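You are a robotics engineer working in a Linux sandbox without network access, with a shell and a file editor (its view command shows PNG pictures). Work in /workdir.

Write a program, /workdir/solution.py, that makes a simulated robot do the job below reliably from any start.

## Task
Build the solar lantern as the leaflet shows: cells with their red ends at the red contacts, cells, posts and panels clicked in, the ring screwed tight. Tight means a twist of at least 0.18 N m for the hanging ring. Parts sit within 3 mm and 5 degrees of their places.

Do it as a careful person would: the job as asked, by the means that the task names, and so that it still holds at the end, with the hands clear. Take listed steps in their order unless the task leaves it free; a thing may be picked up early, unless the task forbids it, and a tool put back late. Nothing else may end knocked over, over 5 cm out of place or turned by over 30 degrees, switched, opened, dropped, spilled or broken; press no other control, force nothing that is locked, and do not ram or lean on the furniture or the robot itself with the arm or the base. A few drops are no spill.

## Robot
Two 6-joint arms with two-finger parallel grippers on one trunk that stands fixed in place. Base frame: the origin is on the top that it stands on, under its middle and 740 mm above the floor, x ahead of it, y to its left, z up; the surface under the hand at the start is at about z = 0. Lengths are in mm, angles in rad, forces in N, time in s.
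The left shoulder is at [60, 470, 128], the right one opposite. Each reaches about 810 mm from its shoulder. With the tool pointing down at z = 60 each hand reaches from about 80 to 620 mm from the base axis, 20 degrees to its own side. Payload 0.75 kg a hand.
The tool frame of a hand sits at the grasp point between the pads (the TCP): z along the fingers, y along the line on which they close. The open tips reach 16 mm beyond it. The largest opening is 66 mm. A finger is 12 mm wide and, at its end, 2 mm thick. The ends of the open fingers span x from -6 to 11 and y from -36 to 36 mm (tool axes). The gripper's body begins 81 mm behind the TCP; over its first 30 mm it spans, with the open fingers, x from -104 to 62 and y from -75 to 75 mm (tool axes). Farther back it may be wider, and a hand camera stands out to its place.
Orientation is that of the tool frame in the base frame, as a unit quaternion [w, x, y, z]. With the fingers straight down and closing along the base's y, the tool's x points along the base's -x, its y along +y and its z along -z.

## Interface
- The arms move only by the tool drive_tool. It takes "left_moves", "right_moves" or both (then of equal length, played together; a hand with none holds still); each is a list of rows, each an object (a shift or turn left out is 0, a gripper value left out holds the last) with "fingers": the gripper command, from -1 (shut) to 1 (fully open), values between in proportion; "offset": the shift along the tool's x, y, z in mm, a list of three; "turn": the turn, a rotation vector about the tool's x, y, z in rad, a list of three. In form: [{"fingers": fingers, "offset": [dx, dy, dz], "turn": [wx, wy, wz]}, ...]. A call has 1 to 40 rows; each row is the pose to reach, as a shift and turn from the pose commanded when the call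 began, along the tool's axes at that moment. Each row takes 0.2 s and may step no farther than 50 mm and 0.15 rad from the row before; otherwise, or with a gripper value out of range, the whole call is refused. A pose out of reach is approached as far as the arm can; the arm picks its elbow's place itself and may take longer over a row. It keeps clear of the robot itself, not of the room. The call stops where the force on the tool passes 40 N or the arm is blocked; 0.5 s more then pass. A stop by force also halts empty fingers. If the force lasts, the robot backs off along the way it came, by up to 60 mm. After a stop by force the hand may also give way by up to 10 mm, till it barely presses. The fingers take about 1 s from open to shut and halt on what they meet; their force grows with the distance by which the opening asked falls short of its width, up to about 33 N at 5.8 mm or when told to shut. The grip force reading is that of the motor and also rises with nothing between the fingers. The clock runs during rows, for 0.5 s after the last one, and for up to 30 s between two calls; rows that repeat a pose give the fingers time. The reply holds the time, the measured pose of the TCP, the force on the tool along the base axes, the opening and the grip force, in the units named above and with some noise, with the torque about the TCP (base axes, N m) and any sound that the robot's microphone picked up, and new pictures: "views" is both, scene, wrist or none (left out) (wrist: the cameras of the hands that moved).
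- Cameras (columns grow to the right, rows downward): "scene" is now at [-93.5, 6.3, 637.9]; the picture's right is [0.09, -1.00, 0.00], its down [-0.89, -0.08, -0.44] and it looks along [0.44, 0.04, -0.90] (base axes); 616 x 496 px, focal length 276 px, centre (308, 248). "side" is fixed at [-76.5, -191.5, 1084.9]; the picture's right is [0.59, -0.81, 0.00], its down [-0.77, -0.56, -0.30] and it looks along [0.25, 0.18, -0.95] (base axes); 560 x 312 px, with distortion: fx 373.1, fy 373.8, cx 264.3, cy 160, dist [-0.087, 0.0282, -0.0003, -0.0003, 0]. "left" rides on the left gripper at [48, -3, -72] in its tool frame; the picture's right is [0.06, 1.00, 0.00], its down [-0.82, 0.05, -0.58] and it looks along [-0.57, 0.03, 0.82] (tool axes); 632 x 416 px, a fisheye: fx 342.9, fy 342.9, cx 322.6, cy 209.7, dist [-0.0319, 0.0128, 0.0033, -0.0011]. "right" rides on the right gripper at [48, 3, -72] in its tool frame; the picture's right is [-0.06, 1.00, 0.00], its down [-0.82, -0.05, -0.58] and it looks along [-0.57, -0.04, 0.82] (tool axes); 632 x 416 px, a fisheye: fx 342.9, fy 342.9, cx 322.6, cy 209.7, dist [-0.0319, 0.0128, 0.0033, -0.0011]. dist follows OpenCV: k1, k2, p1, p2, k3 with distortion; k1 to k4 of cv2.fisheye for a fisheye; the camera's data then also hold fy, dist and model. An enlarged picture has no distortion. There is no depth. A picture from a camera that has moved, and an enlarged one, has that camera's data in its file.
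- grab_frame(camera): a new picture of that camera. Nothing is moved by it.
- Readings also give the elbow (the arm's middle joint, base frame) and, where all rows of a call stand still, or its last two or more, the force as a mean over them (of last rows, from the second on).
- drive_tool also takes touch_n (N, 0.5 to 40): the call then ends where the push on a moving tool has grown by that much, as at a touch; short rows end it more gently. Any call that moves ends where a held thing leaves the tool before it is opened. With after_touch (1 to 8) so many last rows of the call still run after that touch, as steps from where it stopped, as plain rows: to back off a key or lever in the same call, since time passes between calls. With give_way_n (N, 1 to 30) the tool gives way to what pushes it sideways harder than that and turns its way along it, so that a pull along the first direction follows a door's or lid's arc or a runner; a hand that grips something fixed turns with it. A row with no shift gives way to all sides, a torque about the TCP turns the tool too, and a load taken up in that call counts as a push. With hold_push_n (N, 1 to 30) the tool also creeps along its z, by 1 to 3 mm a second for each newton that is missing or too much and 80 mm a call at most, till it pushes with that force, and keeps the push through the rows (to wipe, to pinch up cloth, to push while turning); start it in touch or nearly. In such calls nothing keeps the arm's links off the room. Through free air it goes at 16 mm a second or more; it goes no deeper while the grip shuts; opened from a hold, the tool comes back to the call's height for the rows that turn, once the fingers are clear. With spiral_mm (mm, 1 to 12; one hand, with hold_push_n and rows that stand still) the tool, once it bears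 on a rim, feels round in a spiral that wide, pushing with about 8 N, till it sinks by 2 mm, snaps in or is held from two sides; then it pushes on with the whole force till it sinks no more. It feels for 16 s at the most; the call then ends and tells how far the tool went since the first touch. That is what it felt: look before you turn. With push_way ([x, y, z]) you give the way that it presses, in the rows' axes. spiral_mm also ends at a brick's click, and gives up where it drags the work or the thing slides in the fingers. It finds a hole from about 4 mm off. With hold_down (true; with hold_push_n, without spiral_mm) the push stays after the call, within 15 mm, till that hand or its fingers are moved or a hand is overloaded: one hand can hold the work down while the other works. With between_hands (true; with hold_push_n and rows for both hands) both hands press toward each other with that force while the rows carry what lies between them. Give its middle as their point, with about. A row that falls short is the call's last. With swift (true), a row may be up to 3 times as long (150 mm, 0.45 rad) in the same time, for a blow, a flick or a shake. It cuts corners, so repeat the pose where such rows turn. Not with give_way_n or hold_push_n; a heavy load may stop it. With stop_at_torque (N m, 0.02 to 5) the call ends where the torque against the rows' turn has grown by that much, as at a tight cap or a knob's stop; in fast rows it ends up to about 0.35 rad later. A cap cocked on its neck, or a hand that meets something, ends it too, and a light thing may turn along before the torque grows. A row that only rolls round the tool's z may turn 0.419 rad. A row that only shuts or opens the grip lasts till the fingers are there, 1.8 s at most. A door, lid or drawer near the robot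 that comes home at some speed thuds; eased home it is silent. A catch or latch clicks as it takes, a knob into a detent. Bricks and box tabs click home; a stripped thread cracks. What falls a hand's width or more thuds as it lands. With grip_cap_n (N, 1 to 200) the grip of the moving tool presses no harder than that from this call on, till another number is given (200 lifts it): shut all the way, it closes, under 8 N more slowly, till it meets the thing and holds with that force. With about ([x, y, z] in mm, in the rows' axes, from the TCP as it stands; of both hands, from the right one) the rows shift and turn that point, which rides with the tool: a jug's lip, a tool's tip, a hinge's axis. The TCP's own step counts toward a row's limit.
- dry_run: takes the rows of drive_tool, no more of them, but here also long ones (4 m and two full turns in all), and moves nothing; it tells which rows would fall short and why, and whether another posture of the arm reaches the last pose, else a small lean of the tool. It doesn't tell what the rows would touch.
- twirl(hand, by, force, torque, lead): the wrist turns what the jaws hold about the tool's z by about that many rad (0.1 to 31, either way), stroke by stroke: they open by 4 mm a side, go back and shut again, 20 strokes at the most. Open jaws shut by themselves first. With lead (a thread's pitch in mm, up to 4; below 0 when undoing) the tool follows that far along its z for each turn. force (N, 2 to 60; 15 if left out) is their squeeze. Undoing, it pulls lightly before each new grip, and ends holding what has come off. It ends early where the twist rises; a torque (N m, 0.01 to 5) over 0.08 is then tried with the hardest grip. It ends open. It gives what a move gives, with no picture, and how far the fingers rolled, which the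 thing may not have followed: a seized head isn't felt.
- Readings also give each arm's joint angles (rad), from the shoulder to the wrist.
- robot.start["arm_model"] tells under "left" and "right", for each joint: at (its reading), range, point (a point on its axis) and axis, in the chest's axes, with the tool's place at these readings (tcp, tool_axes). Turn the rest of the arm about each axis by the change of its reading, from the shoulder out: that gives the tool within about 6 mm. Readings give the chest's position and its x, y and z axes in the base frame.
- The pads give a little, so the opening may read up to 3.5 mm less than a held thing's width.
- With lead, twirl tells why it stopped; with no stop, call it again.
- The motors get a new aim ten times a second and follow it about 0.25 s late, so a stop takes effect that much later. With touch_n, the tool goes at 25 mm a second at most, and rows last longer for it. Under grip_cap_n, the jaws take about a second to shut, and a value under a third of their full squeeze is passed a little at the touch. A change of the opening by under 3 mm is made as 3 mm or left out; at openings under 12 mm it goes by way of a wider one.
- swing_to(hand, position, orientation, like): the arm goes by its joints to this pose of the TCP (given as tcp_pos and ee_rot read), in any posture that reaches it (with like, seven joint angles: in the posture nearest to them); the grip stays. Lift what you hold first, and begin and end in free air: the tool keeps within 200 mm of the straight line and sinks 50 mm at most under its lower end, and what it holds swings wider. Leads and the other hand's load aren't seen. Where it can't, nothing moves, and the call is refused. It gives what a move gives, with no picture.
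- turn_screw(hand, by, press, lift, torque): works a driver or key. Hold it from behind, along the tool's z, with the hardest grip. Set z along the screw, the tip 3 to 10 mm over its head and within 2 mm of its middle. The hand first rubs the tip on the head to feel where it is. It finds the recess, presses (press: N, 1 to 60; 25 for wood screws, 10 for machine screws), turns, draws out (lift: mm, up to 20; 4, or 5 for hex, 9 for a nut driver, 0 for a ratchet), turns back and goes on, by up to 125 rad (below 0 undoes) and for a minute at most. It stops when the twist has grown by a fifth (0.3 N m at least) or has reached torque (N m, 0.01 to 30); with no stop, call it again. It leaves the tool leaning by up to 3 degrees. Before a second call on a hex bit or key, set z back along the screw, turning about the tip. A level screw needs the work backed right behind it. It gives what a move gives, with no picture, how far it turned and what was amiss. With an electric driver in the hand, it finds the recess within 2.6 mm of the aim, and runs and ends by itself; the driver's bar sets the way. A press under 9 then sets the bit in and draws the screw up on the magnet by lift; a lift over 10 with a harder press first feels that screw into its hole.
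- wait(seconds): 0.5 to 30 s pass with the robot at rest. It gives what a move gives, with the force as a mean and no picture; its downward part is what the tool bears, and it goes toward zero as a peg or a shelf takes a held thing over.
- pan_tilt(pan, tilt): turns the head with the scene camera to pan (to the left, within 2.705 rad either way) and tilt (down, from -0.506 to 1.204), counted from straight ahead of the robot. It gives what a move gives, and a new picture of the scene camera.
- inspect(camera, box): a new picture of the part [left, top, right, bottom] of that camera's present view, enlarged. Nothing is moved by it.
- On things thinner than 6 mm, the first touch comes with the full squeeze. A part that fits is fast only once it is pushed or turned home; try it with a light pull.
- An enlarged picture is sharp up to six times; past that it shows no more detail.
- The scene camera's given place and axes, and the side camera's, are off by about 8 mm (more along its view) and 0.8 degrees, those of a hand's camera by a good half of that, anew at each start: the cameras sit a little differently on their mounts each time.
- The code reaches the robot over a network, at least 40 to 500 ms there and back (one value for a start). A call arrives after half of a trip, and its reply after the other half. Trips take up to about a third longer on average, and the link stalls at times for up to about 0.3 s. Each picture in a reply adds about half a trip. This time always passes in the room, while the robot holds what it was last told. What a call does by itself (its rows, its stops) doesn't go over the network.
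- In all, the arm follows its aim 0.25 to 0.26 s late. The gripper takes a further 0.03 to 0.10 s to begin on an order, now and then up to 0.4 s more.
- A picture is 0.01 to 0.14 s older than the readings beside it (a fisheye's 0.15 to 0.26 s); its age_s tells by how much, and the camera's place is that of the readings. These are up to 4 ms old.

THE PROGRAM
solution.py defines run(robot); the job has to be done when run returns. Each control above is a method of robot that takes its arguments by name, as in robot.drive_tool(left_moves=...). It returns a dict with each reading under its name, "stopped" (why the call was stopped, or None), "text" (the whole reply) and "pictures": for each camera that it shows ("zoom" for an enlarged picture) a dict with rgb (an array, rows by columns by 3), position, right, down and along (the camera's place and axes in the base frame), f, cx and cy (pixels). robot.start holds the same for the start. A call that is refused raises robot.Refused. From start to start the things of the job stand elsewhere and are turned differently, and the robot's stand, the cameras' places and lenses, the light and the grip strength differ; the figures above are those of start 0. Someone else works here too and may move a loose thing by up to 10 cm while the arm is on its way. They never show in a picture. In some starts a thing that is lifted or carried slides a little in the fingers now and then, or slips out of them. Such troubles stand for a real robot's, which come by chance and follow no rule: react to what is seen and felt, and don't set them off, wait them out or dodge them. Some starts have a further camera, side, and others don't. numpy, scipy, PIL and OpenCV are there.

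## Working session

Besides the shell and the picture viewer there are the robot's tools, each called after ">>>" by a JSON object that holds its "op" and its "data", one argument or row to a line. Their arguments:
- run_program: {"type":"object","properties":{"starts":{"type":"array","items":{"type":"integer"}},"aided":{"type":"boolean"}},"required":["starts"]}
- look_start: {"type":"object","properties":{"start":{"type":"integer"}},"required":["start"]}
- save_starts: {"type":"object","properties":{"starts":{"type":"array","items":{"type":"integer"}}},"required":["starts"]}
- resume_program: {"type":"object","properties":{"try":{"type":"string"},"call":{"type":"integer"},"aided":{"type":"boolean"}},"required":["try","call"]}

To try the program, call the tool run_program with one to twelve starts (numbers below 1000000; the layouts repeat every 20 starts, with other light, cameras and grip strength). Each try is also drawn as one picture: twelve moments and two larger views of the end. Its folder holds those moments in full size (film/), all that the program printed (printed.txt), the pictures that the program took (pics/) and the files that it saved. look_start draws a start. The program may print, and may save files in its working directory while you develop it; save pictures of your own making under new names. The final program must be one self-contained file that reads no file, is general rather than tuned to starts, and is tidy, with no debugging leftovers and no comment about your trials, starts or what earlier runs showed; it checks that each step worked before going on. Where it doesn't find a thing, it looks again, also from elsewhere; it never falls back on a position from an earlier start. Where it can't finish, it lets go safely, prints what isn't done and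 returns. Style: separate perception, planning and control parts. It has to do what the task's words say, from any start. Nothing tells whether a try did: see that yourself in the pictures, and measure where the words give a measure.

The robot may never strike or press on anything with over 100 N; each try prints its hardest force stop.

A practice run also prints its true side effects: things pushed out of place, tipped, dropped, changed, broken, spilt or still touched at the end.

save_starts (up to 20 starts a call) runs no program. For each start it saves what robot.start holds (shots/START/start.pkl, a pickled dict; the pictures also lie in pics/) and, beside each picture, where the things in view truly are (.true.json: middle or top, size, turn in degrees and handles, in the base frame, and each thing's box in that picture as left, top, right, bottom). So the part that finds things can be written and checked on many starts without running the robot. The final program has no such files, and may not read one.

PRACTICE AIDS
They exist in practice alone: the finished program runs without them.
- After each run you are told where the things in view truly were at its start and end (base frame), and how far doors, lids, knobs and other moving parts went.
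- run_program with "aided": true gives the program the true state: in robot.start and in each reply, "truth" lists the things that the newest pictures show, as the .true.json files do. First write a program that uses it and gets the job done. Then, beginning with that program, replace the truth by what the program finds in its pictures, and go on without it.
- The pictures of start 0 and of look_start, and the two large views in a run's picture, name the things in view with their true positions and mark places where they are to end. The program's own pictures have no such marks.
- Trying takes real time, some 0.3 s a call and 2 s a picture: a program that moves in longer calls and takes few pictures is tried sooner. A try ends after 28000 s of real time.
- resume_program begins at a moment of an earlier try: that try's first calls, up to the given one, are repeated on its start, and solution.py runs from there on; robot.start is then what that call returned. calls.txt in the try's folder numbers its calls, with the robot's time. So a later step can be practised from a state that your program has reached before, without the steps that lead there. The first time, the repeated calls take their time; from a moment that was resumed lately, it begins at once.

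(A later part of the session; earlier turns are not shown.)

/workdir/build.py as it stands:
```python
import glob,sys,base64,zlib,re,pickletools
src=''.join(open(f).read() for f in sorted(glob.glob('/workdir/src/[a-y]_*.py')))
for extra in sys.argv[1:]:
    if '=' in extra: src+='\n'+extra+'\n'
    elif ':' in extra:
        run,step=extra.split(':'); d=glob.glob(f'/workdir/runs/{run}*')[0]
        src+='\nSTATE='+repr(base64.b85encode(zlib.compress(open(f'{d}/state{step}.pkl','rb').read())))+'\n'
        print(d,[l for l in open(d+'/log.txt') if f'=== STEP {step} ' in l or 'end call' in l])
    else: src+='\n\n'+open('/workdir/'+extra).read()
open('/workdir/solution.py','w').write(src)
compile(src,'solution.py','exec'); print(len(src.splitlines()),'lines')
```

```bash
cd /workdir && cat src/h_job.py
```

```text
# ---------------------------------------------------------------- the job

PATIENCE = 8            # setbacks in a row before the job is given up
TIGHT = 0.29            # N m more than it takes to run the ring down
SEAL_SPRING = 0.25      # N m per rad, once the ring bears on the seal
PROBES = [np.zeros(3)] * 2 + [rot_z(a) @ [r, 0, 0] for r in (0.8, 1.5) for a in (0, 180, 90, -90)]


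class Builder:
    """Takes the leaflet's steps in turn, and picks up the thread after a setback."""

    def __init__(self, bench):
        self.bench = bench
        self.done = self.setbacks = self.probes = 0
        self.unheard = 0    # clicks that are still owed after all pressing
        self.twists = []

    def build(self):
        while self.done < len(STEPS) and self.setbacks < PATIENCE:
            try:
                if self.setbacks:
                    self.recover()
                if not self.bench.home:
                    self.bench.prepare(self.setbacks)
                self.install(*STEPS[self.done])
                self.done, self.setbacks, self.probes = self.done + 1, 0, 0
            except Setback as setback:
                print(f"Step {self.done + 1}: {setback}.")
                self.setbacks += 1

    def finish(self):
        """Set down whatever is still held, and clear the hands."""
        for hand in self.bench.hands:
            for action in (self.put_away, self.withdraw, self.bench.park):
                with contextlib.suppress(Setback):
                    action(hand)

    def recover(self):
        bench = self.bench
        for hand in bench.hands:
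            part = hand.load
            if part and (part is bench.base or (self.setbacks % 3 == 0 and part.kind.stand is not None)):
                self.put_away(hand)
            if not hand.load:
                self.withdraw(hand)
                bench.park(hand)
        if bench.home:
            bench.find_lantern()
            if not any(hand.load for hand in bench.hands):
                bench.survey()

    def withdraw(self, hand):
        """Back an empty hand away from whatever it is close to."""
        arm = self.bench.arms[hand]
        if not hand.load and self.bench.room(hand).clearance(hand.pieces(hand.tool.pose)) < 12:
            arm.jaws(hand.width + 6)
            with contextlib.suppress(Setback):
                arm.slide(backed(hand.tool.pose, 30))

    def put_away(self, hand):
        """Set a held part down on the bare work top."""
        bench, part = self.bench, hand.load
        if part is bench.base:
            self.set_down(hand, flat(*part.pose.p[:2], BASE.rest, part.pose.yaw))
        elif part:
            self.draw_out(hand)
            place = plan_rest(hand, bench.room(hand), bare_spots(part.kind, bench.surroundings(part) + bench.trays))
            if place:
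                self.carry(hand, place)

    def install(self, kind, seat):
        bench = self.bench
        part = bench.seated(kind, seat)
        if not part:
            hand = next((hand for hand in bench.hands if hand.load), None) or self.fetch(kind, seat)
            part = hand.load
            self.fasten(hand, self.insert(hand, seat))
        elif kind is RING and not self.tight():
            self.fasten(self.regrip(part), part.local)
        self.secure(part)

    def stand_lantern(self):
        """Set the lantern where both hands reach it with ease."""
        bench, base = self.bench, self.bench.base
        stand = plan_stand(base, bench.home, bench.surroundings(base) + bench.trays)
        if gap(stand, base.pose)[0] < 12 or bench.lantern([ROOF]):
            return
        hand = min(bench.hands, key=lambda hand: np.linalg.norm(hand.foot - base.pose.p))
        grasp = plan_grasp(hand, Room([b for b in bench.fixtures + bench.parts if b is not base]), base, BASE.grips, stand, 0)
        if grasp:
            self.grasp(base, grasp)
            arm = bench.arms[hand]
            arm.slide(hand.tool.pose.raised(9), free=False)
            arm.slide(stand.raised(9) @ hand.grip, 6.0, free=False)
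            self.set_down(hand, stand)
            views = [bench.look(hand, corners_of([base])), bench.scene.view(corners_of([base]))]
            bench.fit_lantern([(view, bench.lantern()) for view in views], 6.0, {})

    def fetch(self, kind, seat):
        """Take up a part, in a grip that serves to fit it. Returns the hand."""
        bench = self.bench
        self.stand_lantern()
        if not bench.loose(kind):
            bench.search(kind)
        part = min(bench.loose(kind), key=lambda part: abs(part.pose.p[1]))
        room, place = Room(bench.surroundings(part)), bench.base.pose @ seat
        grasp = plan_fitting(bench.hands, room, part, place)
        if not grasp:
            detour = plan_detour(bench.hands, room, part, place, bare_spots(part.kind, bench.surroundings(part) + bench.trays))
            if detour:
                self.take(part, detour)
                self.carry(detour.hand, detour.put)
                grasp = plan_fitting(bench.hands, room, part, place)
        if not grasp:
            raise Setback(f"there is no way to take the {kind.name} to its seat")
        self.take(part, grasp)
        return grasp.hand

    def regrip(self, part):
        """Take hold of a part where it sits. Returns the hand."""
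        bench = self.bench
        grasp = plan_fitting(bench.hands, Room(bench.surroundings(part)), part, part.pose)
        if not grasp:
            raise Setback(f"there is no way to take hold of the {part.kind.name}")
        self.grasp(part, grasp)
        return grasp.hand

    def grasp(self, part, grasp):
        bench, hand, kind = self.bench, grasp.hand, part.kind
        arm = bench.arms[hand]
        bench.make_way(hand)
        part.local = part.local @ grasp.take
        for _ in range(3):
            arm.travel(bench.room(hand), backed(part.pose @ grasp.grip, 45))
            arm.jaws(WIDEST)
            if bench.locate(hand, part) < 10:
                break
        if ease(hand, Room(bench.surroundings(part)), taking(kind, part.pose @ grasp.grip), 2.0) < 0:
            raise Setback(f"the {kind.name} can't be taken as planned")
        arm.jaws(kind.width + 12)
        goal = part.pose @ grasp.grip
        arm.slide(backed(goal, 20))
        arm.settle(goal, FINGERTIP)
        grip = grasp.grip.nudged(goal.twist_to(hand.tool.pose) * [1, 0, 1, 0, 1, 0])
        if not max(kind.width - 5, 0.5) < arm.jaws(0) < kind.width + 2:
            raise Setback(f"the grip missed the {kind.name}")
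        hand.load, hand.pinch.local = part, PINCH
        part.parent, part.local = hand.pinch, PINCH.inv() @ grip.inv()

    def take(self, part, grasp):
        self.grasp(part, grasp)
        for pose in way_out(grasp.hand, part):
            self.bench.arms[grasp.hand].slide(pose)
        self.draw_out(grasp.hand)
        self.bench.check_grip(grasp.hand)

    def draw_out(self, hand):
        """Lift a held part straight up till it is clear of everything."""
        rise = headroom(self.bench.room(hand), hand.load)
        if rise:
            self.bench.arms[hand].slide(hand.tool.pose.raised(rise), free=False)

    def carry(self, hand, place):
        self.bench.arms[hand].travel(self.bench.room(hand), place.raised(10) @ hand.grip)
        self.set_down(hand, place)

    def set_down(self, hand, place):
        arm = self.bench.arms[hand]
        arm.slide(place.raised(3) @ hand.grip, free=False)
        arm.slide(place.raised(-3) @ hand.grip, free=False)
        arm.relax()
        pose = hand.load.pose
        self.let_go(hand, None, flat(*pose.p[:2], place.p[2], pose.yaw))

    def let_go(self, hand, parent, local):
        arm, part = self.bench.arms[hand], hand.load
        arm.jaws(part.kind.width + (SLACK if part.kind.width > 10 else 8))
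        hand.load, part.parent, part.local = None, parent, local
        arm.slide(backed(hand.tool.pose, 40))
        arm.jaws(part.kind.width + 25)

    def insert(self, hand, seat):
        """Bring the held part down into its seat. Returns the seat, turned as the part lies in it."""
        bench, kind = self.bench, hand.load.kind
        self.draw_out(hand)
        place = plan_approach(hand, bench.room(hand), bench.base.pose @ seat)
        if not place:
            raise Setback(f"the {kind.name} can't be fitted as it is held")
        seat = bench.base.pose.inv() @ place
        bench.arms[hand].travel(bench.room(hand), self.over(hand, seat, kind.entry + kind.hover))
        bench.check_grip(hand)
        bench.sight(hand, 3.0, grip_too=True)
        if not any(self.enter(hand, seat) for _ in range(3)):
            raise Setback(f"the {kind.name} doesn't enter")
        if not any(self.lower(hand, seat) for _ in range(3)):
            raise Setback(f"the {kind.name} doesn't go home")
        return seat

    def over(self, hand, seat, height):
        """The tool's pose that holds its part so high over a seat."""
        return (self.bench.base.pose @ seat).raised(height) @ hand.grip

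    def height(self, hand, seat):
        """How high the held part is over a seat."""
        return hand.load.pose.p[2] - (self.bench.base.pose @ seat).p[2]

    def enter(self, hand, seat):
        """Aim the held part just over where it meets the lantern, and dip it. Returns whether it went in."""
        arm, entry, point = self.bench.arms[hand], hand.load.kind.entry, hand.grip.inv().p
        probe, self.probes = PROBES[self.probes % len(PROBES)], self.probes + 1
        arm.settle(self.over(hand, seat, entry + 3), point)
        for _ in range(3):
            self.bench.sight(hand, 1.0)
            if arm.trim(self.over(hand, seat, entry).shifted(probe), point) < 0.6:
                break
        arm.dip(self.height(hand, seat) - max(entry - 5, -3), point)
        if hand.load.kind is PANEL:
            return True
        if self.height(hand, seat) > entry - 4.5:
            arm.press(3, point)
        if self.height(hand, seat) < entry - 3:
            return True
        arm.dip(self.height(hand, seat) - entry - 4, point)
        return False

    def lower(self, hand, seat):
        """Take a part that has entered down to its seat. Returns whether it got there."""
        arm, kind = self.bench.arms[hand], hand.load.kind
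        # A pane is let go just short of its seat, since pushing it there would lever the posts.
        last = 4 if kind in (WIDE_PANE, NARROW_PANE) else -3
        stages = [kind.entry - depth for depth in (12, 35, 70) if 20 < kind.entry - depth < self.height(hand, seat)]
        for height in stages + [10] * (kind.entry > 15):
            arm.slide(self.over(hand, seat, height), free=False)
            if self.height(hand, seat) > height + 6:
                raise Setback(f"the {kind.name} sticks")
        if kind in (DECK, ROOF):
            self.bench.sight(hand, 1.5)
        arm.slide(self.over(hand, seat, last), free=False)
        self.bench.sight(hand, 1.5)
        arm.relax()
        return self.height(hand, seat) < max(last, 0) + (4 if kind.click or last > 0 else 2.5)

    def fasten(self, hand, seat):
        """Click or screw the held part in, as it needs, and let go of it."""
        bench, part = self.bench, hand.load
        try:
            if part.kind is RING:
                self.screw(hand)
            elif part.kind in (CELL, POST):
                self.press_home(hand, hand.grip.inv().p, part.kind.click, self.clicks_due() + 1)
        finally:
            if hand.load:
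                pose = bench.base.pose.inv() @ part.pose
                self.let_go(hand, bench.base, flat(0, 0, pose.p[2], pose.yaw) if part.kind is RING else seat)

    def clicks_due(self):
        return sum(part.kind.click > 0 for part in self.bench.lantern()) - self.unheard

    def press_home(self, hand, point, hardest, clicks):
        """Press ever harder till the count of clicks is reached."""
        arm, start = self.bench.arms[hand], hand.tool.pose(point)
        for force in np.arange(6, hardest + 1, 4):
            drift = (hand.tool.pose(point) - start)[:2]
            if self.bench.link.clicks >= clicks or np.linalg.norm(drift) > 4:
                break
            arm.press(force, point, -1.5 * drift)
        arm.relax()

    def secure(self, latest):
        """If a click is owed, press on the fits till it is heard; the part that was put in last comes first."""
        bench, link = self.bench, self.bench.link
        fits = [part for part in bench.lantern() if part is latest and part.kind.click or part.kind is POST]
        for part in sorted(fits, key=lambda part: np.linalg.norm(part.centre - latest.centre)):
            if link.clicks < self.clicks_due():
                self.push(part)
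        if link.clicks < self.clicks_due() and latest.kind.click and self.setbacks < 4:
            latest.attach(None)
            raise Setback(f"the {latest.kind.name} doesn't click")
        self.unheard += self.clicks_due() - link.clicks

    def push(self, part):
        """Press on a part, or on what covers it, with the shut fingertips."""
        bench = self.bench
        above = part.centre * [1, 1, 0] + [0, 0, 300]
        point = above - [0, 0, min(cast(bench.lantern(), above + [dx, 0, 0], np.array([[0, 0, -1.0]]))[0][0] for dx in (0, 2))]
        for hand in sorted(bench.hands, key=lambda hand: np.linalg.norm(hand.tool.pose.p - point)):
            arm = bench.arms[hand]
            bench.make_way(hand)
            arm.jaws(0)
            pose = plan_push(hand, bench.room(hand), point)
            if pose:
                arm.travel(bench.room(hand), pose.raised(20))
                arm.settle(pose.raised(5), FINGERTIP)
                arm.slide(pose.raised(-2), free=False)
                self.press_home(hand, FINGERTIP, part.kind.click, bench.link.clicks + 1)
                arm.slide(hand.tool.pose.raised(25))
                return

    def rise(self):
        """By how much the ring's twist has grown over what it takes to run it down."""
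        return self.twists[-1] - np.median(self.twists) if self.twists else 0.0

    def tight(self):
        return self.rise() > TIGHT

    def screw(self, hand):
        """Run the ring down, half a turn to a stroke, and tighten it while pressing the lantern to the work top."""
        arm, point = self.bench.arms[hand], hand.grip.inv().p
        turned = bearing = pressed = 0.0
        while not self.tight():
            if turned > 9 * 2 * np.pi or bearing > 2.4:
                raise Setback("the ring doesn't get tight")
            if arm.roll_left() < 0.1:
                arm.relax()
                arm.jaws(50)
                arm.roll(-np.pi)
                arm.jaws(0)
                pressed = 0.0
            force = 12 + 4 * min(self.setbacks, 3) if self.rise() > 0.08 else 4
            if force > pressed:
                arm.press(force, point)
                pressed = force
            step = min(arm.roll_left(), np.clip((TIGHT + 0.02 - self.rise()) / SEAL_SPRING, 0.1, 0.8))
            self.twists.append(arm.roll(step, pause=5))
            turned, bearing = turned + step, (bearing + step) * (self.rise() > 0.12)
        arm.relax()


def run(robot):
    builder = Builder(Bench(robot))
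    builder.build()
    builder.finish()
    undone = [kind.name for kind, _ in STEPS[builder.done:]]
    if undone:
        print("Not done: " + ", ".join(undone) + ".")
    if builder.unheard > 0:
        print(f"{builder.unheard} of the click fits did not take.")
    if not undone and builder.unheard <= 0:
        print("The lantern is built.")
```

```bash
cd /workdir && python3 build.py z_dev.py x_job.py && cat src/a_geom.py src/b_kit.py
```

```text
2328 lines
import contextlib
import copy
import itertools
from dataclasses import dataclass, field

import cv2
import numpy as np
from scipy.optimize import least_squares
from scipy.spatial.transform import Rotation

# ---------------------------------------------------------------- geometry


def rot(vector):
    return cv2.Rodrigues(np.array(vector, float))[0]


def rot_x(degrees):
    return rot([np.radians(degrees), 0, 0])


def rot_y(degrees):
    return rot([0, np.radians(degrees), 0])


def rot_z(degrees):
    return rot([0, 0, np.radians(degrees)])


def rotvec(matrix):
    return Rotation.from_matrix(matrix).as_rotvec()


def from_axes(x, y, z):
    """The rotation nearest to three rounded axes."""
    u, _, v = np.linalg.svd(np.array([x, y, z], float).T)
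    return u @ v


def unit(v):
    v = np.asarray(v, float)
    return v / (np.linalg.norm(v, axis=-1, keepdims=True) + 1e-12)


def wrap(degrees, period=360.0):
    return (degrees + period / 2) % period - period / 2


class Pose:
    """A rigid placement: a @ b chains two of them, a(points) maps points."""

    def __init__(self, p=(0, 0, 0), R=None):
        self.p = np.array(p, float)
        self.R = np.eye(3) if R is None else np.array(R, float)

    def __matmul__(self, other):
        return Pose(self.R @ other.p + self.p, self.R @ other.R)

    def __call__(self, points):
        return np.asarray(points, float) @ self.R.T + self.p

    def inv(self):
        return Pose(-self.R.T @ self.p, self.R.T)

    def shifted(self, shift):
        return Pose(self.p + shift, self.R)

    def raised(self, height):
        return self.shifted([0, 0, height])

    def nudged(self, twist):
        return self @ Pose(twist[:3], rot(twist[3:]))

    def twist_to(self, other):
        step = self.inv() @ other
        return np.r_[step.p, rotvec(step.R)]

    def toward(self, other, share):
        return self.nudged(self.twist_to(other) * share)

    @property
    def yaw(self):
        return np.degrees(np.arctan2(self.R[1, 0], self.R[0, 0]))

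    @property
    def lean(self):
        return np.degrees(np.arccos(np.clip(self.R[2, 2], -1, 1)))


def flat(x, y, z=0.0, yaw=0.0):
    return Pose([x, y, z], rot_z(yaw))


def gap(a, b):
    """Distance in mm and angle in degrees between two poses."""
    twist = a.twist_to(b)
    return np.linalg.norm(twist[:3]), np.degrees(np.linalg.norm(twist[3:]))


class Solid:
    """A convex solid lofted between two outlines with equally many corners."""

    def __init__(self, lower, upper, paint, smooth=False, rims=(True, True), seen=True):
        n = len(lower)
        self.vertices = np.vstack([lower, upper]).astype(float)
        self.paint = paint
        lower, upper = self.vertices[:n], self.vertices[n:]
        nxt = np.roll(np.arange(n), -1)
        caps = [np.cross(ring - ring[0], ring[nxt] - ring[0]).sum(0) for ring in (lower, upper)]
        normals = unit(np.vstack([np.cross(upper[nxt] - lower, upper - lower[nxt])] + caps))
        anchors = np.vstack([lower, lower[:1], upper[:1]])
        outward = ((anchors - self.vertices.mean(0)) * normals).sum(1) > 0
        self.normals = np.where(outward[:, None], normals, -normals)
        self.offsets = (self.vertices @ self.normals.T).max(0)
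        edges = []
        for i in range(n if seen else 0):
            edges.append((i, i + n, i, (i - 1) % n, smooth))
            if rims[0]:
                edges.append((i, nxt[i], i, n, False))
            if rims[1]:
                edges.append((i + n, nxt[i] + n, i, n + 1, False))
        self.edges = np.array(edges, int).reshape(-1, 5)

    def skin(self):
        """Points along all edges, 3 mm apart at most."""
        lower, upper = np.split(self.vertices, 2)
        starts = np.vstack([lower, lower, upper])
        ends = np.vstack([upper, np.roll(lower, 1, 0), np.roll(upper, 1, 0)])
        return np.vstack([np.linspace(a, b, int(np.linalg.norm(b - a) / 3) + 2) for a, b in zip(starts, ends)])


def oblong(xs, ys, z):
    (x0, x1), (y0, y1) = sorted(xs), sorted(ys)
    return np.array([[x0, y0, z], [x1, y0, z], [x1, y1, z], [x0, y1, z]], float)


def circle(radius, z, corners=32):
    a = np.arange(corners) * 2 * np.pi / corners
    return np.c_[radius * np.cos(a), radius * np.sin(a), np.full(corners, float(z))]


def block(xs, ys, zs, paint, at=Pose(), **options):
    return Solid(at(oblong(xs, ys, zs[0])), at(oblong(xs, ys, zs[1])), paint, **options)


def drum(radius, zs, paint, top_radius=None, at=Pose(), corners=32, **options):
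    upper = circle(radius if top_radius is None else top_radius, zs[1], corners)
    return Solid(at(circle(radius, zs[0], corners)), at(upper), paint, smooth=True, **options)


def both(half):
    return -half, half


class Shape:
    """The solids of one rigid thing, packed into arrays."""

    def __init__(self, solids):
        self.solids = solids
        first_vertex = np.cumsum([0] + [len(s.vertices) for s in solids])
        self.first_face = np.cumsum([0] + [len(s.normals) for s in solids])[:-1]
        self.vertices = np.vstack([s.vertices for s in solids])
        self.normals = np.vstack([s.normals for s in solids])
        self.offsets = np.concatenate([s.offsets for s in solids])
        self.edges = np.vstack([s.edges + [v, v, f, f, 0]
                                for s, v, f in zip(solids, first_vertex, self.first_face)])
        self.centre = (self.vertices.min(0) + self.vertices.max(0)) / 2
        self.radius = np.linalg.norm(self.vertices - self.centre, axis=1).max()
        dots = np.vstack([s.skin() for s in solids])
        self.skin = dots[np.unique(np.round(dots / 2.5), axis=0, return_index=True)[1]]

    def cast(self, origin, rays):
        """Distance, surface normal and solid of the first hit of each ray."""
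        count = len(rays)
        depth, normal, which = np.full(count, np.inf), np.zeros((count, 3)), np.zeros(count, int)
        to_centre = self.centre - origin
        near = np.flatnonzero(np.linalg.norm(np.cross(rays, to_centre), axis=1) < self.radius)
        if len(near):
            slope = (self.normals @ rays[near].T).astype(np.float32)
            slope[np.abs(slope) < 1e-9] = 1e-9
            reach = (self.offsets - self.normals @ origin).astype(np.float32)[:, None] / slope
            entering = np.where(slope < 0, reach, -np.inf)
            enter = np.maximum.reduceat(entering, self.first_face)
            leave = np.minimum.reduceat(np.where(slope > 0, reach, np.inf), self.first_face)
            enter = np.where((enter < leave) & (enter > 0), enter, np.inf)
            depth[near], which[near] = enter.min(0), enter.argmin(0)
            normal[near] = self.normals[(entering == enter.min(0)).argmax(0)]
        return depth, normal, which

    def clearance(self, points):
        """A lower bound of each point's distance from the shape; negative inside."""
        beyond = self.normals @ points.T - self.offsets[:, None]
        return np.maximum.reduceat(beyond, self.first_face).min(0)


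class Body:
    """A frame in a tree of frames, with or without a shape."""

    def __init__(self, shape=None, local=None, parent=None):
        self.shape, self.parent = shape, parent
        self.local = local or Pose()

    @property
    def pose(self):
        return self.local if self.parent is None else self.parent.pose @ self.local

    @property
    def centre(self):
        return self.pose(self.shape.centre)

    def place(self, pose):
        self.local = pose if self.parent is None else self.parent.pose.inv() @ pose

    def attach(self, parent):
        pose = self.pose
        self.parent = parent
        self.place(pose)

    def chain(self):
        return [self] + (self.parent.chain() if self.parent else [])


# ---------------------------------------------------------------- the kit's parts and the gripper

# Red, green, blue of a face turned up, and how freely its look may vary.
PAINTS = {
    "table": (112, 120, 126, 1.6), "room": (140, 140, 135, 2.5), "slate": (85, 97, 108, 1.0),
    "green": (46, 138, 73, 1.3), "white": (208, 213, 212, 1.0), "hole": (75, 78, 78, 1.4),
    "yellow": (220, 208, 25, 1.2), "ochre": (130, 120, 15, 1.4), "gold": (205, 170, 40, 1.2),
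    "red": (205, 50, 48, 1.2), "teal": (55, 165, 170, 1.2), "black": (42, 42, 41, 1.0),
    "frost": (250, 255, 255, 1.2), "grey": (150, 158, 156, 1.2), "paper": (225, 222, 210, 1.2),
    "mirror": (175, 175, 172, 1.3), "steel": (150, 155, 152, 2.0), "thread": (205, 203, 203, 1.6),
    "rust": (170, 75, 50, 1.8), "solar": (62, 55, 72, 1.6), "groove": (22, 22, 22, 1.0),
    "casing": (62, 60, 58, 1.0),
}
SIDES = (-1, 1)
ROD_TOP = 160.0
FINGERTIP = np.array([2.0, 0.0, 16.0])
PINCH = Pose([2.0, 0.0, 10.0])
WIDEST = 66.0


def taper(lower, upper, paint, **options):
    return Solid(oblong(*lower), oblong(*upper), paint, **options)


def spot(radius, z, paint):
    return drum(radius, (z, z + 0.05), paint, corners=20, rims=(False, True))


def base_shape():
    solids = [block(both(56), both(46), (0, 5), "green"),
              drum(3, (3, 145), "steel", corners=16, rims=(False, False)),
              drum(3, (145, ROD_TOP - 1.2), "thread", corners=16, rims=(False, False)),
              drum(3, (ROD_TOP - 1.2, ROD_TOP), "thread", 2, corners=16, rims=(False, True)),
              block(both(11), (-48, -46), (9, 19), "black", seen=False)]
    for s in SIDES:
        end, side = (s * 56, s * 52.9), (s * 46, s * 42.9)
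        solids += [block(end, both(46), (0, 25.7), "green"), block(both(56), side, (0, 25.7), "green"),
                   taper((end, both(46), 25.7), ((s * 56, s * 53.9), both(46), 27.1), "green"),
                   taper((both(56), side, 25.7), (both(56), (s * 46, s * 43.9), 27.1), "green")]
        for y in (-21, 21):
            xs, ys = (s * 33.2, s * 34.8), (y - 7, y + 7)
            solids += [block(xs, ys, (5, 18), "rust" if s > 0 else "green"),
                       taper((xs, ys, 18), ((s * 33.75, xs[1]), ys, 19.2), "red" if s > 0 else "frost")]
            solids += [block((s * 23, s * 25), (y + t * 9.5, y + t * 12.5), (5, 17), "green") for t in SIDES]
    return Shape(solids)


def cell_shape():
    lying = Pose(R=rot_y(90))
    return Shape([drum(9, (-32.5, 24.3), "teal", at=lying), drum(9, (24.3, 31.3), "red", at=lying)])


def deck_shape():
    sockets = [block(both(4.4), both(4.4), (16, 16.05), "hole", at=flat(s * 46, t * 36), rims=(False, True))
               for s in SIDES for t in SIDES]
    return Shape([block(both(56), both(46), (4, 16), "white"), drum(13, (16, 28), "white"), spot(3.7, 28, "hole"),
                  block(both(52), both(42), (0, 4), "white", seen=False)] + sockets)


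def column_shape():
    strips = [block((10, 12.6), both(2.2), (7.5, 49), "gold", at=flat(0, 0, 0, a)) for a in range(0, 360, 45)]
    return Shape([drum(12, (0, 56), "grey"), spot(3.9, 56, "hole")] + strips)


def cone_shape():
    return Shape([drum(23, (0, 13.9), "slate", rims=(False, False)),
                  drum(23, (13.9, 14), "mirror", rims=(False, True)), spot(3.7, 14, "black")])


def post_shape():
    solids = [block(both(3), both(3), (8, 93), "groove"), block(both(4), both(4), (0, 8), "black")]
    for s in SIDES:
        for t in SIDES:
            rib = (s * 1.9, s * 6), (t * 1.9, t * 6)
            solids += [block(*rib, (8, 90), "black"),
                       taper((*rib, 90), ((s * 3.55, s * 6), (t * 3.55, t * 6), 93), "black")]
    return Shape(solids)


def pane_shape(width):
    return Shape([block(both(width / 2), both(1.5), (0, 83), "frost")])


def roof_shape():
    return Shape([block(both(60), both(50), (5.5, 10.6), "yellow"), drum(13, (10.6, 23), "yellow"), spot(3.7, 23, "ochre")])


def seal_shape():
    return Shape([drum(11, (0, 8), "red"), spot(4, 8, "hole")])


def ring_shape():
    section = circle(4, 0, 12) + [14.9, 0, 0]
    turns = [section @ rot_y(a).T + [0, 0, 31.3] for a in np.linspace(0, 360, 19)]
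    hoop = [Solid(a, b, "black", smooth=True, rims=(False, False)) for a, b in zip(turns, turns[1:])]
    return Shape(hoop + [drum(11, (0, 14), "black")])


def panel_shape():
    return Shape([block(both(45), both(13), (0, 5), "solar")])


def leaflet_shape():
    return Shape([block((0, 2), both(214), (0, 296), "paper", at=Pose(R=rot_y(35)))])


def foot_shape():
    return Shape([drum(110, (0, 11), "casing", corners=8, at=flat(0, 0, 0, 22.5)),
                  drum(68, (11, 80), "casing", corners=16), drum(58, (80, 160), "casing", corners=12),
                  block((-190, -70), both(55), (0, 70), "casing")])


def mast_shape():
    return Shape([drum(48, (0, 12), "grey", corners=12),
                  block(both(20), both(20), (0, 450), "casing", at=Pose(R=rot_y(-13)))])


def finger_shape(side):
    def section(back, xs):
        return oblong(xs, (side * 0.07 * back, side * (1.3 + 0.38 * back)), FINGERTIP[2] - back)

    tip, middle, knuckle = section(0, (-3.1, 7.0)), section(34, (-13, 14.8)), section(60, (-27, 31))
    return Shape([Solid(tip, middle, "black", rims=(True, False)), Solid(middle, knuckle, "black", seen=False),
                  block((-27, 31), (side * 4, side * 26), (-44, -77), "black", seen=False)])


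def palm_shape():
    boxes = [(both(22), both(75), (-77, -110)), (both(30), both(30), (-110, -215)),
             ((-50, -107), both(22), (-103, -152))]
    bracket = taper(((-20, -22), both(12), -81), ((-20, -90), both(12), -106), "black", seen=False)
    return Shape([block(*box, "black", seen=False) for box in boxes] + [bracket])


def lens_shape():
    return Shape([block(both(9), both(9), (-17, 0), "black", seen=False)])


def hand_down(yaw, tilt=0.0):
    """Fingers down, the camera on the side named by yaw, the wrist leaning that way by tilt."""
    return rot_z(yaw) @ rot_y(tilt) @ rot_x(180)


def grip(x, z, yaw=0.0, tilt=0.0):
    """The tool's pose in a part's frame: fingertips at height z, and x along yaw from its middle."""
    R = hand_down(yaw, tilt)
    return Pose(rot_z(yaw) @ [x, 0, z] - R @ FINGERTIP, R)


def turns(step):
    return [rot_z(a) for a in np.arange(0, 360, step)]


def leaning(x, z, tilts, yaws=(0,)):
    """Grips x off a part's middle, on either side, with the wrist leaning outward and the lowest fingertip corner at z."""
    return [grip(s * x, z + 5 * np.sin(np.radians(tilt)), yaw, s * tilt)
            for yaw in yaws for tilt in tilts for s in (SIDES if x or tilt else (1,))]


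@dataclass(eq=False)
class Kind:
    name: str
    shape: Shape
    key: str            # the paint by which it is spotted
    period: float       # it looks the same after a turn by so many degrees; 0 if it is round
    rest: float         # height of its frame as it waits on a tray
    width: float = 0.0  # across the grip
    grips: list = field(default_factory=list)
    alike: tuple = ()   # turns in its own frame that make no difference to the build
    entry: float = 0.0  # height over its seat at which it first meets the lantern
    marks: tuple = ()   # the kinds of part by which its seat is sighted
    click: float = 0.0  # the hardest push, in N, that its click fit may take; 0 if it has none
    hover: float = 10.0  # height over its entry from which it is sighted
    spare: list = field(default_factory=list)   # grips that only serve to move it elsewhere
    stand: float = 0.0  # height of its frame on the bare work top; None if it would topple there


LEAFLET = Kind("leaflet", leaflet_shape(), "paper", 180, 12)
BASE = Kind("base", base_shape(), "green", 360, 1, 6, leaning(0, 144, (0, 20), range(0, 180, 45)), turns(360), stand=1)
CELL = Kind("cell", cell_shape(), "teal", 360, 20, 18, leaning(10, -4.5, [23], (0, 180)),
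            [rot_x(a) for a in (0, -4, 4)], 14, [BASE], click=34, stand=9)
DECK = Kind("deck", deck_shape(), "white", 180, 8, 26, [grip(-2, 20.5, yaw, 29) for yaw in range(0, 360, 30)],
            turns(180), ROD_TOP - 27, [BASE])
COLUMN = Kind("LED column", column_shape(), "gold", 45, 8, 25, leaning(0, 36, (0, 12)), turns(45), ROD_TOP - 51, [BASE, DECK])
CONE = Kind("mirror cone", cone_shape(), "mirror", 0, 8, 46, leaning(0, 5, (0, 12)), turns(30), ROD_TOP - 107, [BASE, DECK, COLUMN])
POST = Kind("post", post_shape(), "black", 90, 9, 12, leaning(0, 73, (0, 12)), turns(90), 8, [DECK], click=22, hover=22)
WIDE_PANE = Kind("wide pane", pane_shape(85), "frost", 180, 8, 3, leaning(12, 69, (0, 15)), turns(180), 85, [DECK, POST], stand=None)
NARROW_PANE = Kind("narrow pane", pane_shape(65), "frost", 180, 8, 3, leaning(0, 66, (0, 15)) + leaning(0, 52, (0, 15)),
                   turns(180), 85, [DECK, POST], stand=None)
ROOF = Kind("roof", roof_shape(), "yellow", 180, 8, 26, leaning(0, 14, (0, 12), range(0, 180, 30)), turns(180),
            ROD_TOP - 118.2, [BASE, DECK, POST])
SEAL = Kind("seal", seal_shape(), "red", 0, 8, 22, leaning(0, 2, (0, 15)), turns(30), ROD_TOP - 141.2, [BASE, ROOF])
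RING = Kind("ring", ring_shape(), "black", 180, 8, 8, [grip(2, 24)], turns(180), ROD_TOP - 154, [BASE, ROOF, SEAL],
            spare=leaning(0, 34, (15, 22)))
PANEL = Kind("solar panel", panel_shape(), "solar", 180, 16, 26, leaning(30, 1, (0, 10, 20)) + leaning(38, 1, (0, 10)),
             turns(180), 2, [ROOF], click=34)

# The leaflet's steps: each part and its seat in the base's frame.
STEPS = ([(CELL, flat(0, y, 14.6)) for y in (21, -21)]
         + [(DECK, flat(0, 0, 23)), (COLUMN, flat(0, 0, 51)), (CONE, flat(0, 0, 107))]
         + [(POST, flat(s * 46, t * 36, 30.6)) for s in (1, -1) for t in (1, -1)]
         + [(WIDE_PANE, flat(0, t * 36, 39)) for t in (1, -1)]
         + [(NARROW_PANE, flat(s * 46, 0, 39, 90)) for s in (1, -1)]
         + [(ROOF, flat(0, 0, 118.2)), (SEAL, flat(0, 0, 141.2)), (RING, flat(0, 0, 154))]
         + [(PANEL, flat(0, y, 128.8)) for y in (31, -31)])
```

```bash
cd /workdir && cat src/f_arm.py src/g_bench.py
```

```text
# ---------------------------------------------------------------- control

STIFFNESS = np.array([43.0, 265.0, 227.0, 78.0, 37.0, 17.0])    # N m per rad
DRAG = np.array([4.5, 0.3, 0.3, 2.0, 1.3, 3.7]) / 1000          # rad of lag from friction without load
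NOTCH = 0.0008                                                  # half a step of a motor, in rad


class Setback(Exception):
    """Something did not go as planned."""


class Link:
    """Calls the robot, and keeps the hands' models abreast of its readings."""

    def __init__(self, robot):
        self.robot = robot
        self.hands = [Hand(side, robot.start) for side in ("left", "right")]
        self.clicks = 0     # how many click fits have been heard to take, less those heard to let go
        self.reply = robot.start

    def call(self, name, **arguments):
        try:
            reply = getattr(self.robot, name)(**arguments)
        except self.robot.Refused as refusal:
            raise Setback(f"{name} was refused: {refusal}") from refusal
        sounds = " ".join(line for line in reply["text"].splitlines() if line.startswith("heard"))
        self.clicks += sounds.count("snap") - sounds.count("pop")
        if "left_tcp_pos" in reply:
            self.reply = reply
            for hand in self.hands:
                angles = np.array(reply[f"{hand.side}_joint angles"])[JOINTS]
                q = hand.chain.solve(Pose(reply[f"{hand.side}_tcp_pos"], hand.chain.pose(angles).R), angles)
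                hand.update(angles if q is None else q, reply[f"{hand.side}_grip_width"])
        return reply


class Arm:
    """Drives one soft arm, aiming each joint ahead of its goal by what weight and friction cost it."""

    def __init__(self, link, hand):
        self.link, self.hand, self.chain = link, hand, hand.chain
        self.way = np.ones(6)
        self.bias = np.zeros((2, 6))
        self.aim = hand.q - self.chain.weight(hand.q) / STIFFNESS
        self.in_step, self.idle = False, np.zeros(6, bool)

    def lag(self, q, way):
        sag = self.chain.weight(q) / STIFFNESS
        return sag - way * (DRAG + 0.56 * np.abs(sag)) + np.where(way > 0, *self.bias)

    def neutral(self):
        """The aim at which friction alone holds each joint where it is."""
        return self.hand.q - self.chain.weight(self.hand.q) / STIFFNESS - self.bias.mean(0)

    def learn(self, miss, gain):
        """Correct the lag, for the way each joint went last, by how far it has come to rest beyond its goal."""
        self.bias = np.clip(self.bias + gain * np.clip(miss, -0.008, 0.008) * [self.way > 0, self.way < 0], -0.02, 0.02)

    def drive(self, step, push=0.0):
        """The aim that moves some joints by a step, or pushes on with them, and leaves the others at rest."""
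        moving = np.abs(step + push) > NOTCH / 2
        self.way = np.where(moving, np.sign(step + push), self.way)
        q = self.hand.q + step
        resting, self.idle = np.where(self.idle, self.aim, self.neutral()), ~moving
        return np.where(moving, q - self.lag(q, self.way) + push, resting)

    def synchronise(self):
        """After a stop the commanded pose is uncertain; in free air, command it outright."""
        if not self.in_step:
            self.in_step, aim = True, self.neutral()
            pose = self.chain.pose(aim)
            *xyz, w = Rotation.from_matrix(pose.R).as_quat().tolist()
            like = np.insert(aim, 2, 0.0).tolist()
            self.link.call("swing_to", hand=self.hand.side, position=pose.p.tolist(), orientation=[w, *xyz], like=like)
            self.aim = aim

    def send(self, aims):
        """Play a list of joint aims, one a row."""
        while aims:
            origin, rows = self.chain.pose(self.aim), []
            for aim in aims[:40]:
                twist = origin.twist_to(self.chain.pose(aim))
                if np.linalg.norm(twist[3:]) > 2.9:
                    break
                rows.append({"offset": twist[:3].tolist(), "turn": twist[3:].tolist()})
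            reply = self.link.call("drive_tool", **{f"{self.hand.side}_moves": rows})
            self.aim, aims = aims[len(rows) - 1], aims[len(rows):]
            stopped, load = reply["stopped"], self.hand.load
            if stopped:
                self.aim, self.in_step = self.hand.q, False
            if load and ("left the tool" in (stopped or "") or self.hand.width < max(load.kind.width - 5.5, 0.5)):
                self.hand.drop()
                raise Setback(f"the {load.kind.name} slipped out of the fingers")
            if stopped:
                raise Setback(f"the arm was {stopped}")

    def spaced(self, aims, pace):
        """Fill in aims so that no step is longer than pace."""
        filled = [self.aim]
        for aim in aims:
            count = int(stride(self.chain.pose(filled[-1]), self.chain.pose(aim)) / pace) + 1
            filled += list(np.linspace(filled[-1], aim, count + 1)[1:])
        return filled[1:]

    def follow(self, path, pace, free=True):
        """Go along a list of postures, easing in and out. In free air the misses teach the lag."""
        poses = [self.chain.pose(q) for q in path]
        lengths = np.cumsum([0] + [stride(a, b) + 1e-6 for a, b in zip(poses, poses[1:])])
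        marks, step = [0.0], 0.0
        while marks[-1] < lengths[-1]:
            step = min(pace, 2 * step + 4, 0.45 * (lengths[-1] - marks[-1]) + 0.8)
            marks.append(marks[-1] + step)
        postures = np.array([np.interp(marks[1:], lengths, angles) for angles in np.transpose(path)]).T
        sent, driven, aims = self.hand.q, np.zeros(6, bool), [self.neutral()]
        for q in postures:
            moving = (np.abs(q - sent) > NOTCH) | (driven & ((q - sent) * self.way > 0))
            self.way = np.where(moving, np.sign(q - sent), self.way)
            sent, driven = np.where(moving, q, sent), driven | moving
            aims.append(np.where(moving, q - self.lag(q, self.way), aims[-1]))
        self.idle = ~driven
        self.send(self.spaced(aims[1:], 29.0) + aims[-1:])
        if free:
            self.learn((self.hand.q - sent) * driven, 0.35)

    def slide(self, goal, pace=10.0, free=True):
        """Move the tool straight to a pose."""
        self.synchronise()
        path = straight(self.hand, self.hand.q, goal)
        if path is None or self.hand.leeway(path[-1]) < -0.05:
            raise Setback("a pose is out of reach")
        self.follow(path, pace, free)

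    def travel(self, room, goal):
        self.synchronise()
        route = plan_route(self.hand, room, goal)
        if route is None:
            raise Setback("there is no free route")
        self.go(route)

    def go(self, route):
        self.synchronise()
        self.follow(route, 20.0 if self.hand.load else 26.0)

    def settle(self, goal, point, tolerance=1.3):
        """Bring the tool to a pose, judged at a point that is given in its frame."""
        for _ in range(3):
            if np.linalg.norm(self.hand.tool.pose(point) - goal(point)) < tolerance and gap(self.hand.tool.pose, goal)[1] < 0.7:
                break
            self.slide(goal)

    def motion(self, point):
        """How a point, given in the tool's frame, shifts and turns with each joint."""
        return self.chain.jacobian(self.hand.q + self.hand.offsets, self.hand.tool.pose(point))

    def nudge(self, step):
        """One short move of some joints."""
        aim = self.drive(step)
        self.send(self.spaced([aim], 8.0) + [aim])

    def trim(self, goal, point, tolerance=0.25):
        """Aim with the wrist's finer steps, so that a dip takes the point to its goal. Returns how far it shifted."""
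        start, tried = self.hand.tool.pose(point), np.zeros(6, bool)
        for attempt in range(10):
            pose, J = self.hand.tool.pose, self.motion(point)
            miss = np.r_[goal(point) - pose(point), rotvec(goal.R @ pose.R.T)[2]]
            step = np.r_[0, 0, 0, np.linalg.solve(J[[0, 1, 2, 5]][:, [1, 3, 4, 5]], miss)[1:]]
            self.learn(-step * tried, 0.6)
            tried = np.abs(step) * [*np.linalg.norm(J[:2, :5], axis=0), 45] > tolerance + 0.04 * attempt
            if not tried.any():
                break
            self.nudge(np.clip(step * tried, -0.03, 0.03))
        return np.linalg.norm(self.hand.tool.pose(point) - start)

    def dip(self, depth, point):
        """Lower a point by the shoulder alone, which takes it along a path that can be foreseen."""
        self.nudge(-np.eye(6)[1] * depth / self.motion(point)[2, 1])

    def press(self, force, point, sideways=(0, 0)):
        """Push down at a point, given in the tool's frame, and keep pushing."""
        push = np.r_[sideways, -force] @ self.motion(point)[:3] / 1000 / STIFFNESS
        aim = self.drive(np.zeros(6), push * (np.abs(push) > NOTCH))
        self.send(self.spaced([aim], 3.0) + [aim] * 2)

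    def relax(self):
        """Take the force off the tool without moving it."""
        self.idle = np.ones(6, bool)
        self.send(self.spaced([self.neutral()], 6.0))

    def roll_left(self):
        """How much farther the tool can turn about its own axis."""
        return self.chain.limits[5, 1] - 0.2 - self.chain.handedness * self.hand.q[5]

    def roll(self, angle, pause=0):
        """Turn the tool about its own axis. Returns the twist on it, read after a pause of so many rows."""
        aim = self.aim + np.eye(6)[5] * angle * self.chain.handedness
        self.send(self.spaced([aim], 50.0) + [aim] * pause)
        return -self.hand.tool.pose.R[:, 2] @ self.link.reply[f"{self.hand.side}_torque"]

    def jaws(self, width):
        command = float(np.clip(2 * width / WIDEST - 1, -1, 1))
        self.link.call("drive_tool", **{f"{self.hand.side}_moves": [{"fingers": command}]})
        return self.hand.width


# ---------------------------------------------------------------- the bench: what stands where

HEAD_POSES = [(0, 1.15), (0.15, 1.05), (-0.15, 1.2)]
# Camera's side (from the direction of reach), tilt and distance of the looks that calibrate an arm.
CALIBRATION_LOOKS = [(180, 0, 300), (140, 25, 280), (90, 15, 250), (50, -20, 260), (-20, -45, 240), (-70, -15, 250),
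                     (-110, 20, 250), (-170, 30, 250)]
IN_GRIP = np.r_[1.5, 0.4, 1.5, np.radians([1.0, 2.5, 1.5])]
SLID_IN_GRIP = np.r_[5, 0.4, 5, np.radians([1.0, 10, 3])]
SURE = 0.45     # the share of an outline that a picture has to bear out


class Bench:
    """The robot's knowledge of the work top, and the looks that keep it true."""

    def __init__(self, robot):
        self.link = Link(robot)
        self.hands = self.link.hands
        self.arms = {hand: Arm(self.link, hand) for hand in self.hands}
        self.eyes = {hand: Camera(self.link, hand.side, hand.camera) for hand in self.hands}
        self.fixtures = [Body(foot_shape(), Pose(hand.foot)) for hand in self.hands] + [Body(mast_shape(), flat(22, 0))]
        self.scene = self.calibration = self.base = self.home = None
        self.parts, self.trays = [], []

    def everything(self):
        return self.fixtures + self.parts + [body for hand in self.hands for body in hand.bodies]

    def lantern(self, kinds=None):
        return [part for part in self.parts if self.base in part.chain() and (kinds is None or part.kind in kinds)]

    def loose(self, kind=None):
        return [part for part in self.parts if part.parent is None and part is not self.base and kind in (None, part.kind)]

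    def seated(self, kind, seat):
        """The part that sits in a seat, or None."""
        return next((part for part in self.lantern([kind]) if np.linalg.norm((part.local.p - seat.p)[:2]) < 1), None)

    def missing(self):
        """The kinds of the parts that are yet to be found."""
        missing = [kind for kind, _ in STEPS]
        for part in self.parts:
            if part.kind in missing:
                missing.remove(part.kind)
        return missing

    def surroundings(self, part):
        """All that stands on the work top, but for one part and what it bears."""
        return [body for body in self.fixtures + self.parts if part not in body.chain()]

    def room(self, hand):
        return Room([body for body in self.everything() if hand.tool not in body.chain()])

    def park(self, hand):
        place = hand.foot * [0, 0.9, 0] + [340, 0, 240]
        if np.linalg.norm(hand.tool.pose.p - place) > 40:
            self.arms[hand].travel(self.room(hand), Pose(place, hand_down(hand.azimuth(place) + 180)))

    def make_way(self, hand):
        for other in self.hands:
            if other is not hand:
                self.park(other)

    def look(self, hand, points=None, margin=12):
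        """A picture by a hand's camera, once the arm has come to rest."""
        self.link.call("wait", seconds=0.5)
        return self.eyes[hand].view(points, margin)

    def tiles(self):
        """Enlarged pictures by the scene camera that cover the work top."""
        return [self.scene.view(np.vstack([oblong((-30, 340), (y - 170, y + 170), z) for z in (0, 100)]), 0)
                for y in (-250, 0, 250)]

    def prepare(self, attempt):
        """Calibrate the cameras and the arms on the larger parts, and find the rest."""
        self.make_way(None)
        pan, tilt = HEAD_POSES[attempt % len(HEAD_POSES)]
        picture = self.link.call("pan_tilt", pan=pan, tilt=tilt)["pictures"]["scene"]
        self.scene = Camera(self.link, "scene", Body(local=camera_pose(picture)))
        self.calibration = Calibration(self.hands, self.scene.body)
        self.parts, self.fixtures = [], self.fixtures[:3]
        self.scene.balance([200, 0, 0], self.everything())
        self.parts = find_parts(self.tiles(), [BASE, DECK, ROOF], self.everything(), doubt=12)
        self.base = next((part for part in self.parts if part.kind is BASE), None)
        if not self.base:
            raise Setback("the base is not in sight")
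        for part in self.parts:
            self.calibration.add(None, self.scene.view(corners_of([part])), part, self.everything())
        self.calibration.solve()
        leaflet = find_parts([self.scene.view()], [LEAFLET], self.everything(), doubt=4)
        if not leaflet and attempt < len(HEAD_POSES):
            raise Setback("the leaflet is not in sight")
        self.fixtures += leaflet
        for hand in self.hands:
            self.calibrate(hand)
        tiles = self.tiles()
        for part in self.parts:
            if not self.still_there(tiles, part):
                raise Setback(f"the {part.kind.name} moved while the arms were calibrated")
        self.parts += find_parts(tiles, self.missing(), self.everything())
        sides = [[part for part in self.loose() if part.pose.p[1] * side > 0] for side in SIDES]
        self.trays = [tray_under(parts) for parts in sides if parts]
        self.home = self.base.pose

    def calibrate(self, hand):
        Fit({hand.camera: spread(4, 4, 0.3, 0.3)}, hand.bodies).acquire(self.look(hand), hand.fingers, 40, play=3)
        self.calibration.add_fingers(hand)
        for look in CALIBRATION_LOOKS:
            self.take_bearing(hand, self.base, *look)
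        for part in self.loose():
            if abs(part.pose.p[1] - hand.foot[1]) < 350:
                self.take_bearing(hand, part, -150, -10, 220)
        self.park(hand)
        misses = [miss for s, miss in zip(self.calibration.sightings, self.calibration.solve()) if s.hand is hand]
        if len(misses) < 5 or np.median(misses) > 3:
            raise Setback(f"the {hand.side} arm's sightings don't agree")

    def take_bearing(self, hand, landmark, yaw, tilt, distance):
        """Add a hand's look at a landmark to the calibration, if the hand can get there."""
        point = landmark.pose([0, 0, 45])
        route = plan_route(hand, self.room(hand), gaze(hand, point, hand.azimuth(point) + yaw, tilt, distance))
        if not route:
            return
        self.arms[hand].go(route)
        known = sum(s.hand is hand for s in self.calibration.sightings)
        if known == 0:
            self.eyes[hand].balance(point, self.everything())
        placed = landmark.local
        if known < 3:
            Fit({hand.tool: spread(25, 25, 4, 4)}, self.everything()).acquire(self.look(hand), [landmark], 110)
            landmark.place(hand.pose_at(hand.q) @ hand.tool.pose.inv() @ landmark.pose)
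            hand.update(hand.q, hand.width)
        view = self.look(hand, corners_of([landmark]), 20)
        fit = Fit({landmark: spread(4, 4, 0.7, 1)}, self.everything()).refine([(view, [landmark])], 4.0)
        if fit.support()[0] > SURE:
            self.calibration.add(hand, view, landmark, self.everything())
        landmark.local = placed
        self.calibration.solve()

    def track(self, view, bodies, frame, near, far, reach, variants=()):
        """Fit a frame near where it is believed to be, or up to reach mm off if that suits the picture clearly better.

        Returns how well the picture bears it out."""
        believed, others = frame.local, self.everything()
        scale = view.f / np.linalg.norm(bodies[0].centre - view.camera.pose.p)
        best = Fit({frame: near}, others).refine([(view, bodies)], 1.7 * near[:3].max()).support()
        fitted, frame.local = frame.local, believed
        for deviations, search in ((far, (reach * scale, variants, 2)), (near, (6 * scale, (), 2, 1.2))):
            if best[0] < 0.93:
                other = Fit({frame: deviations}, others).acquire(view, bodies, *search).support()
                if other[0] > best[0] + 0.05 and other[1] > best[1]:
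                    best, fitted = other, frame.local
            frame.local = fitted
        return best[0]

    def locate(self, hand, part):
        """Fit a part that the hand is about to take. Returns how far off it was."""
        view, believed, turning = self.look(hand, corners_of([part]), 35), part.local, part.kind.period > 0
        near, far = (upright(part.pose, s) for s in (spread(2.4, 0.7, 0.7, 4 * turning), spread(12, 7, 3, 12 * turning)))
        if self.track(view, [part], part, near, far, 20) < 0.55:
            part.local = believed
            raise Setback(f"the {part.kind.name} is not where it was seen")
        return gap(believed, part.local)[0]

    def check_grip(self, hand):
        """Fit the part in a hand."""
        view, believed = self.look(hand, corners_of([hand.load]), 30), hand.pinch.local
        swings = [(hand.pinch, np.radians([0, 0, 0, 0, angle, 0])) for angle in (-14, -7, 7, 14)]
        if self.track(view, [hand.load], hand.pinch, IN_GRIP, SLID_IN_GRIP, 10, swings) < 0.35:
            hand.pinch.local = believed
            raise Setback(f"the {hand.load.kind.name} is not seen in the fingers")

    def sight(self, hand, play, grip_too=False):
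        """Fit the lantern under the part that a hand holds, by that hand's camera and the scene camera."""
        marks = self.lantern(hand.load.kind.marks)
        bodies = marks + [hand.load]
        points = corners_of(bodies)
        near = points[np.linalg.norm(points - hand.load.pose.p, axis=1) < 70]
        sights = [(self.look(hand, near, 25), bodies if grip_too else marks), (self.scene.view(points), bodies)]
        self.fit_lantern(sights, play, {hand.pinch: IN_GRIP / 2} if grip_too else {})

    def fit_lantern(self, sights, play, free):
        """Fit the lantern, along with other free frames."""
        self.base.local, mount = flat(*self.base.pose.p[:2], BASE.rest, self.base.pose.yaw), self.scene.body.local
        frames = {self.base: spread(play, 0.5, 0.15, play / 2), self.scene.body: spread(0.7, 1, 0.02, 0.03), **free}
        fit = Fit(frames, self.everything()).refine(sights, play)
        if fit.support(*self.lantern())[0] < SURE:
            fit.restore(fit.priors)
            raise Setback("the lantern is not where it was seen")
        self.scene.body.local = mount

    def find_lantern(self):
        """Fit the lantern by the scene camera, though it may have been shifted or turned."""
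        bodies, believed = self.lantern(), self.base.local
        view = self.scene.view(corners_of(bodies), 50)
        turned = yaw_variants(self.base, range(-40, 41, 10))
        if self.track(view, bodies, self.base, spread(2.4, 0.5, 0.15, 2), spread(70, 0.5, 0.15, 25), 115, turned) < SURE:
            self.base.local = believed
            raise Setback("the lantern is not in sight")

    def still_there(self, tiles, part):
        placed = part.local
        there = confirm(facing(tiles, part), part, self.everything()) > 0.35 and gap(placed, part.local)[0] < 5
        part.local = placed
        return there

    def survey(self):
        """Find the loose parts that have gone astray."""
        tiles = self.tiles()
        astray = [part for part in self.loose() if not self.still_there(tiles, part)]
        self.parts = [part for part in self.parts if part not in astray]
        self.parts += find_parts(tiles, self.missing(), self.everything())

    def search(self, kind):
        """Look over the work top with the hands' cameras till a loose part of this kind is found."""
        for hand in self.hands:
            self.make_way(hand)
            for x, share in itertools.product((230, 80), (0.7, 0.4, 0.1)):
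                point = np.array([x, share * hand.foot[1], 0])
                route = plan_route(hand, self.room(hand), gaze(hand, point, hand.azimuth(point) + 180, 0, 290))
                if route:
                    self.arms[hand].go(route)
                    self.parts += find_parts([self.look(hand)], [kind], self.everything())
                if self.loose(kind):
                    return
        raise Setback(f"no {kind.name} is to be found")
```

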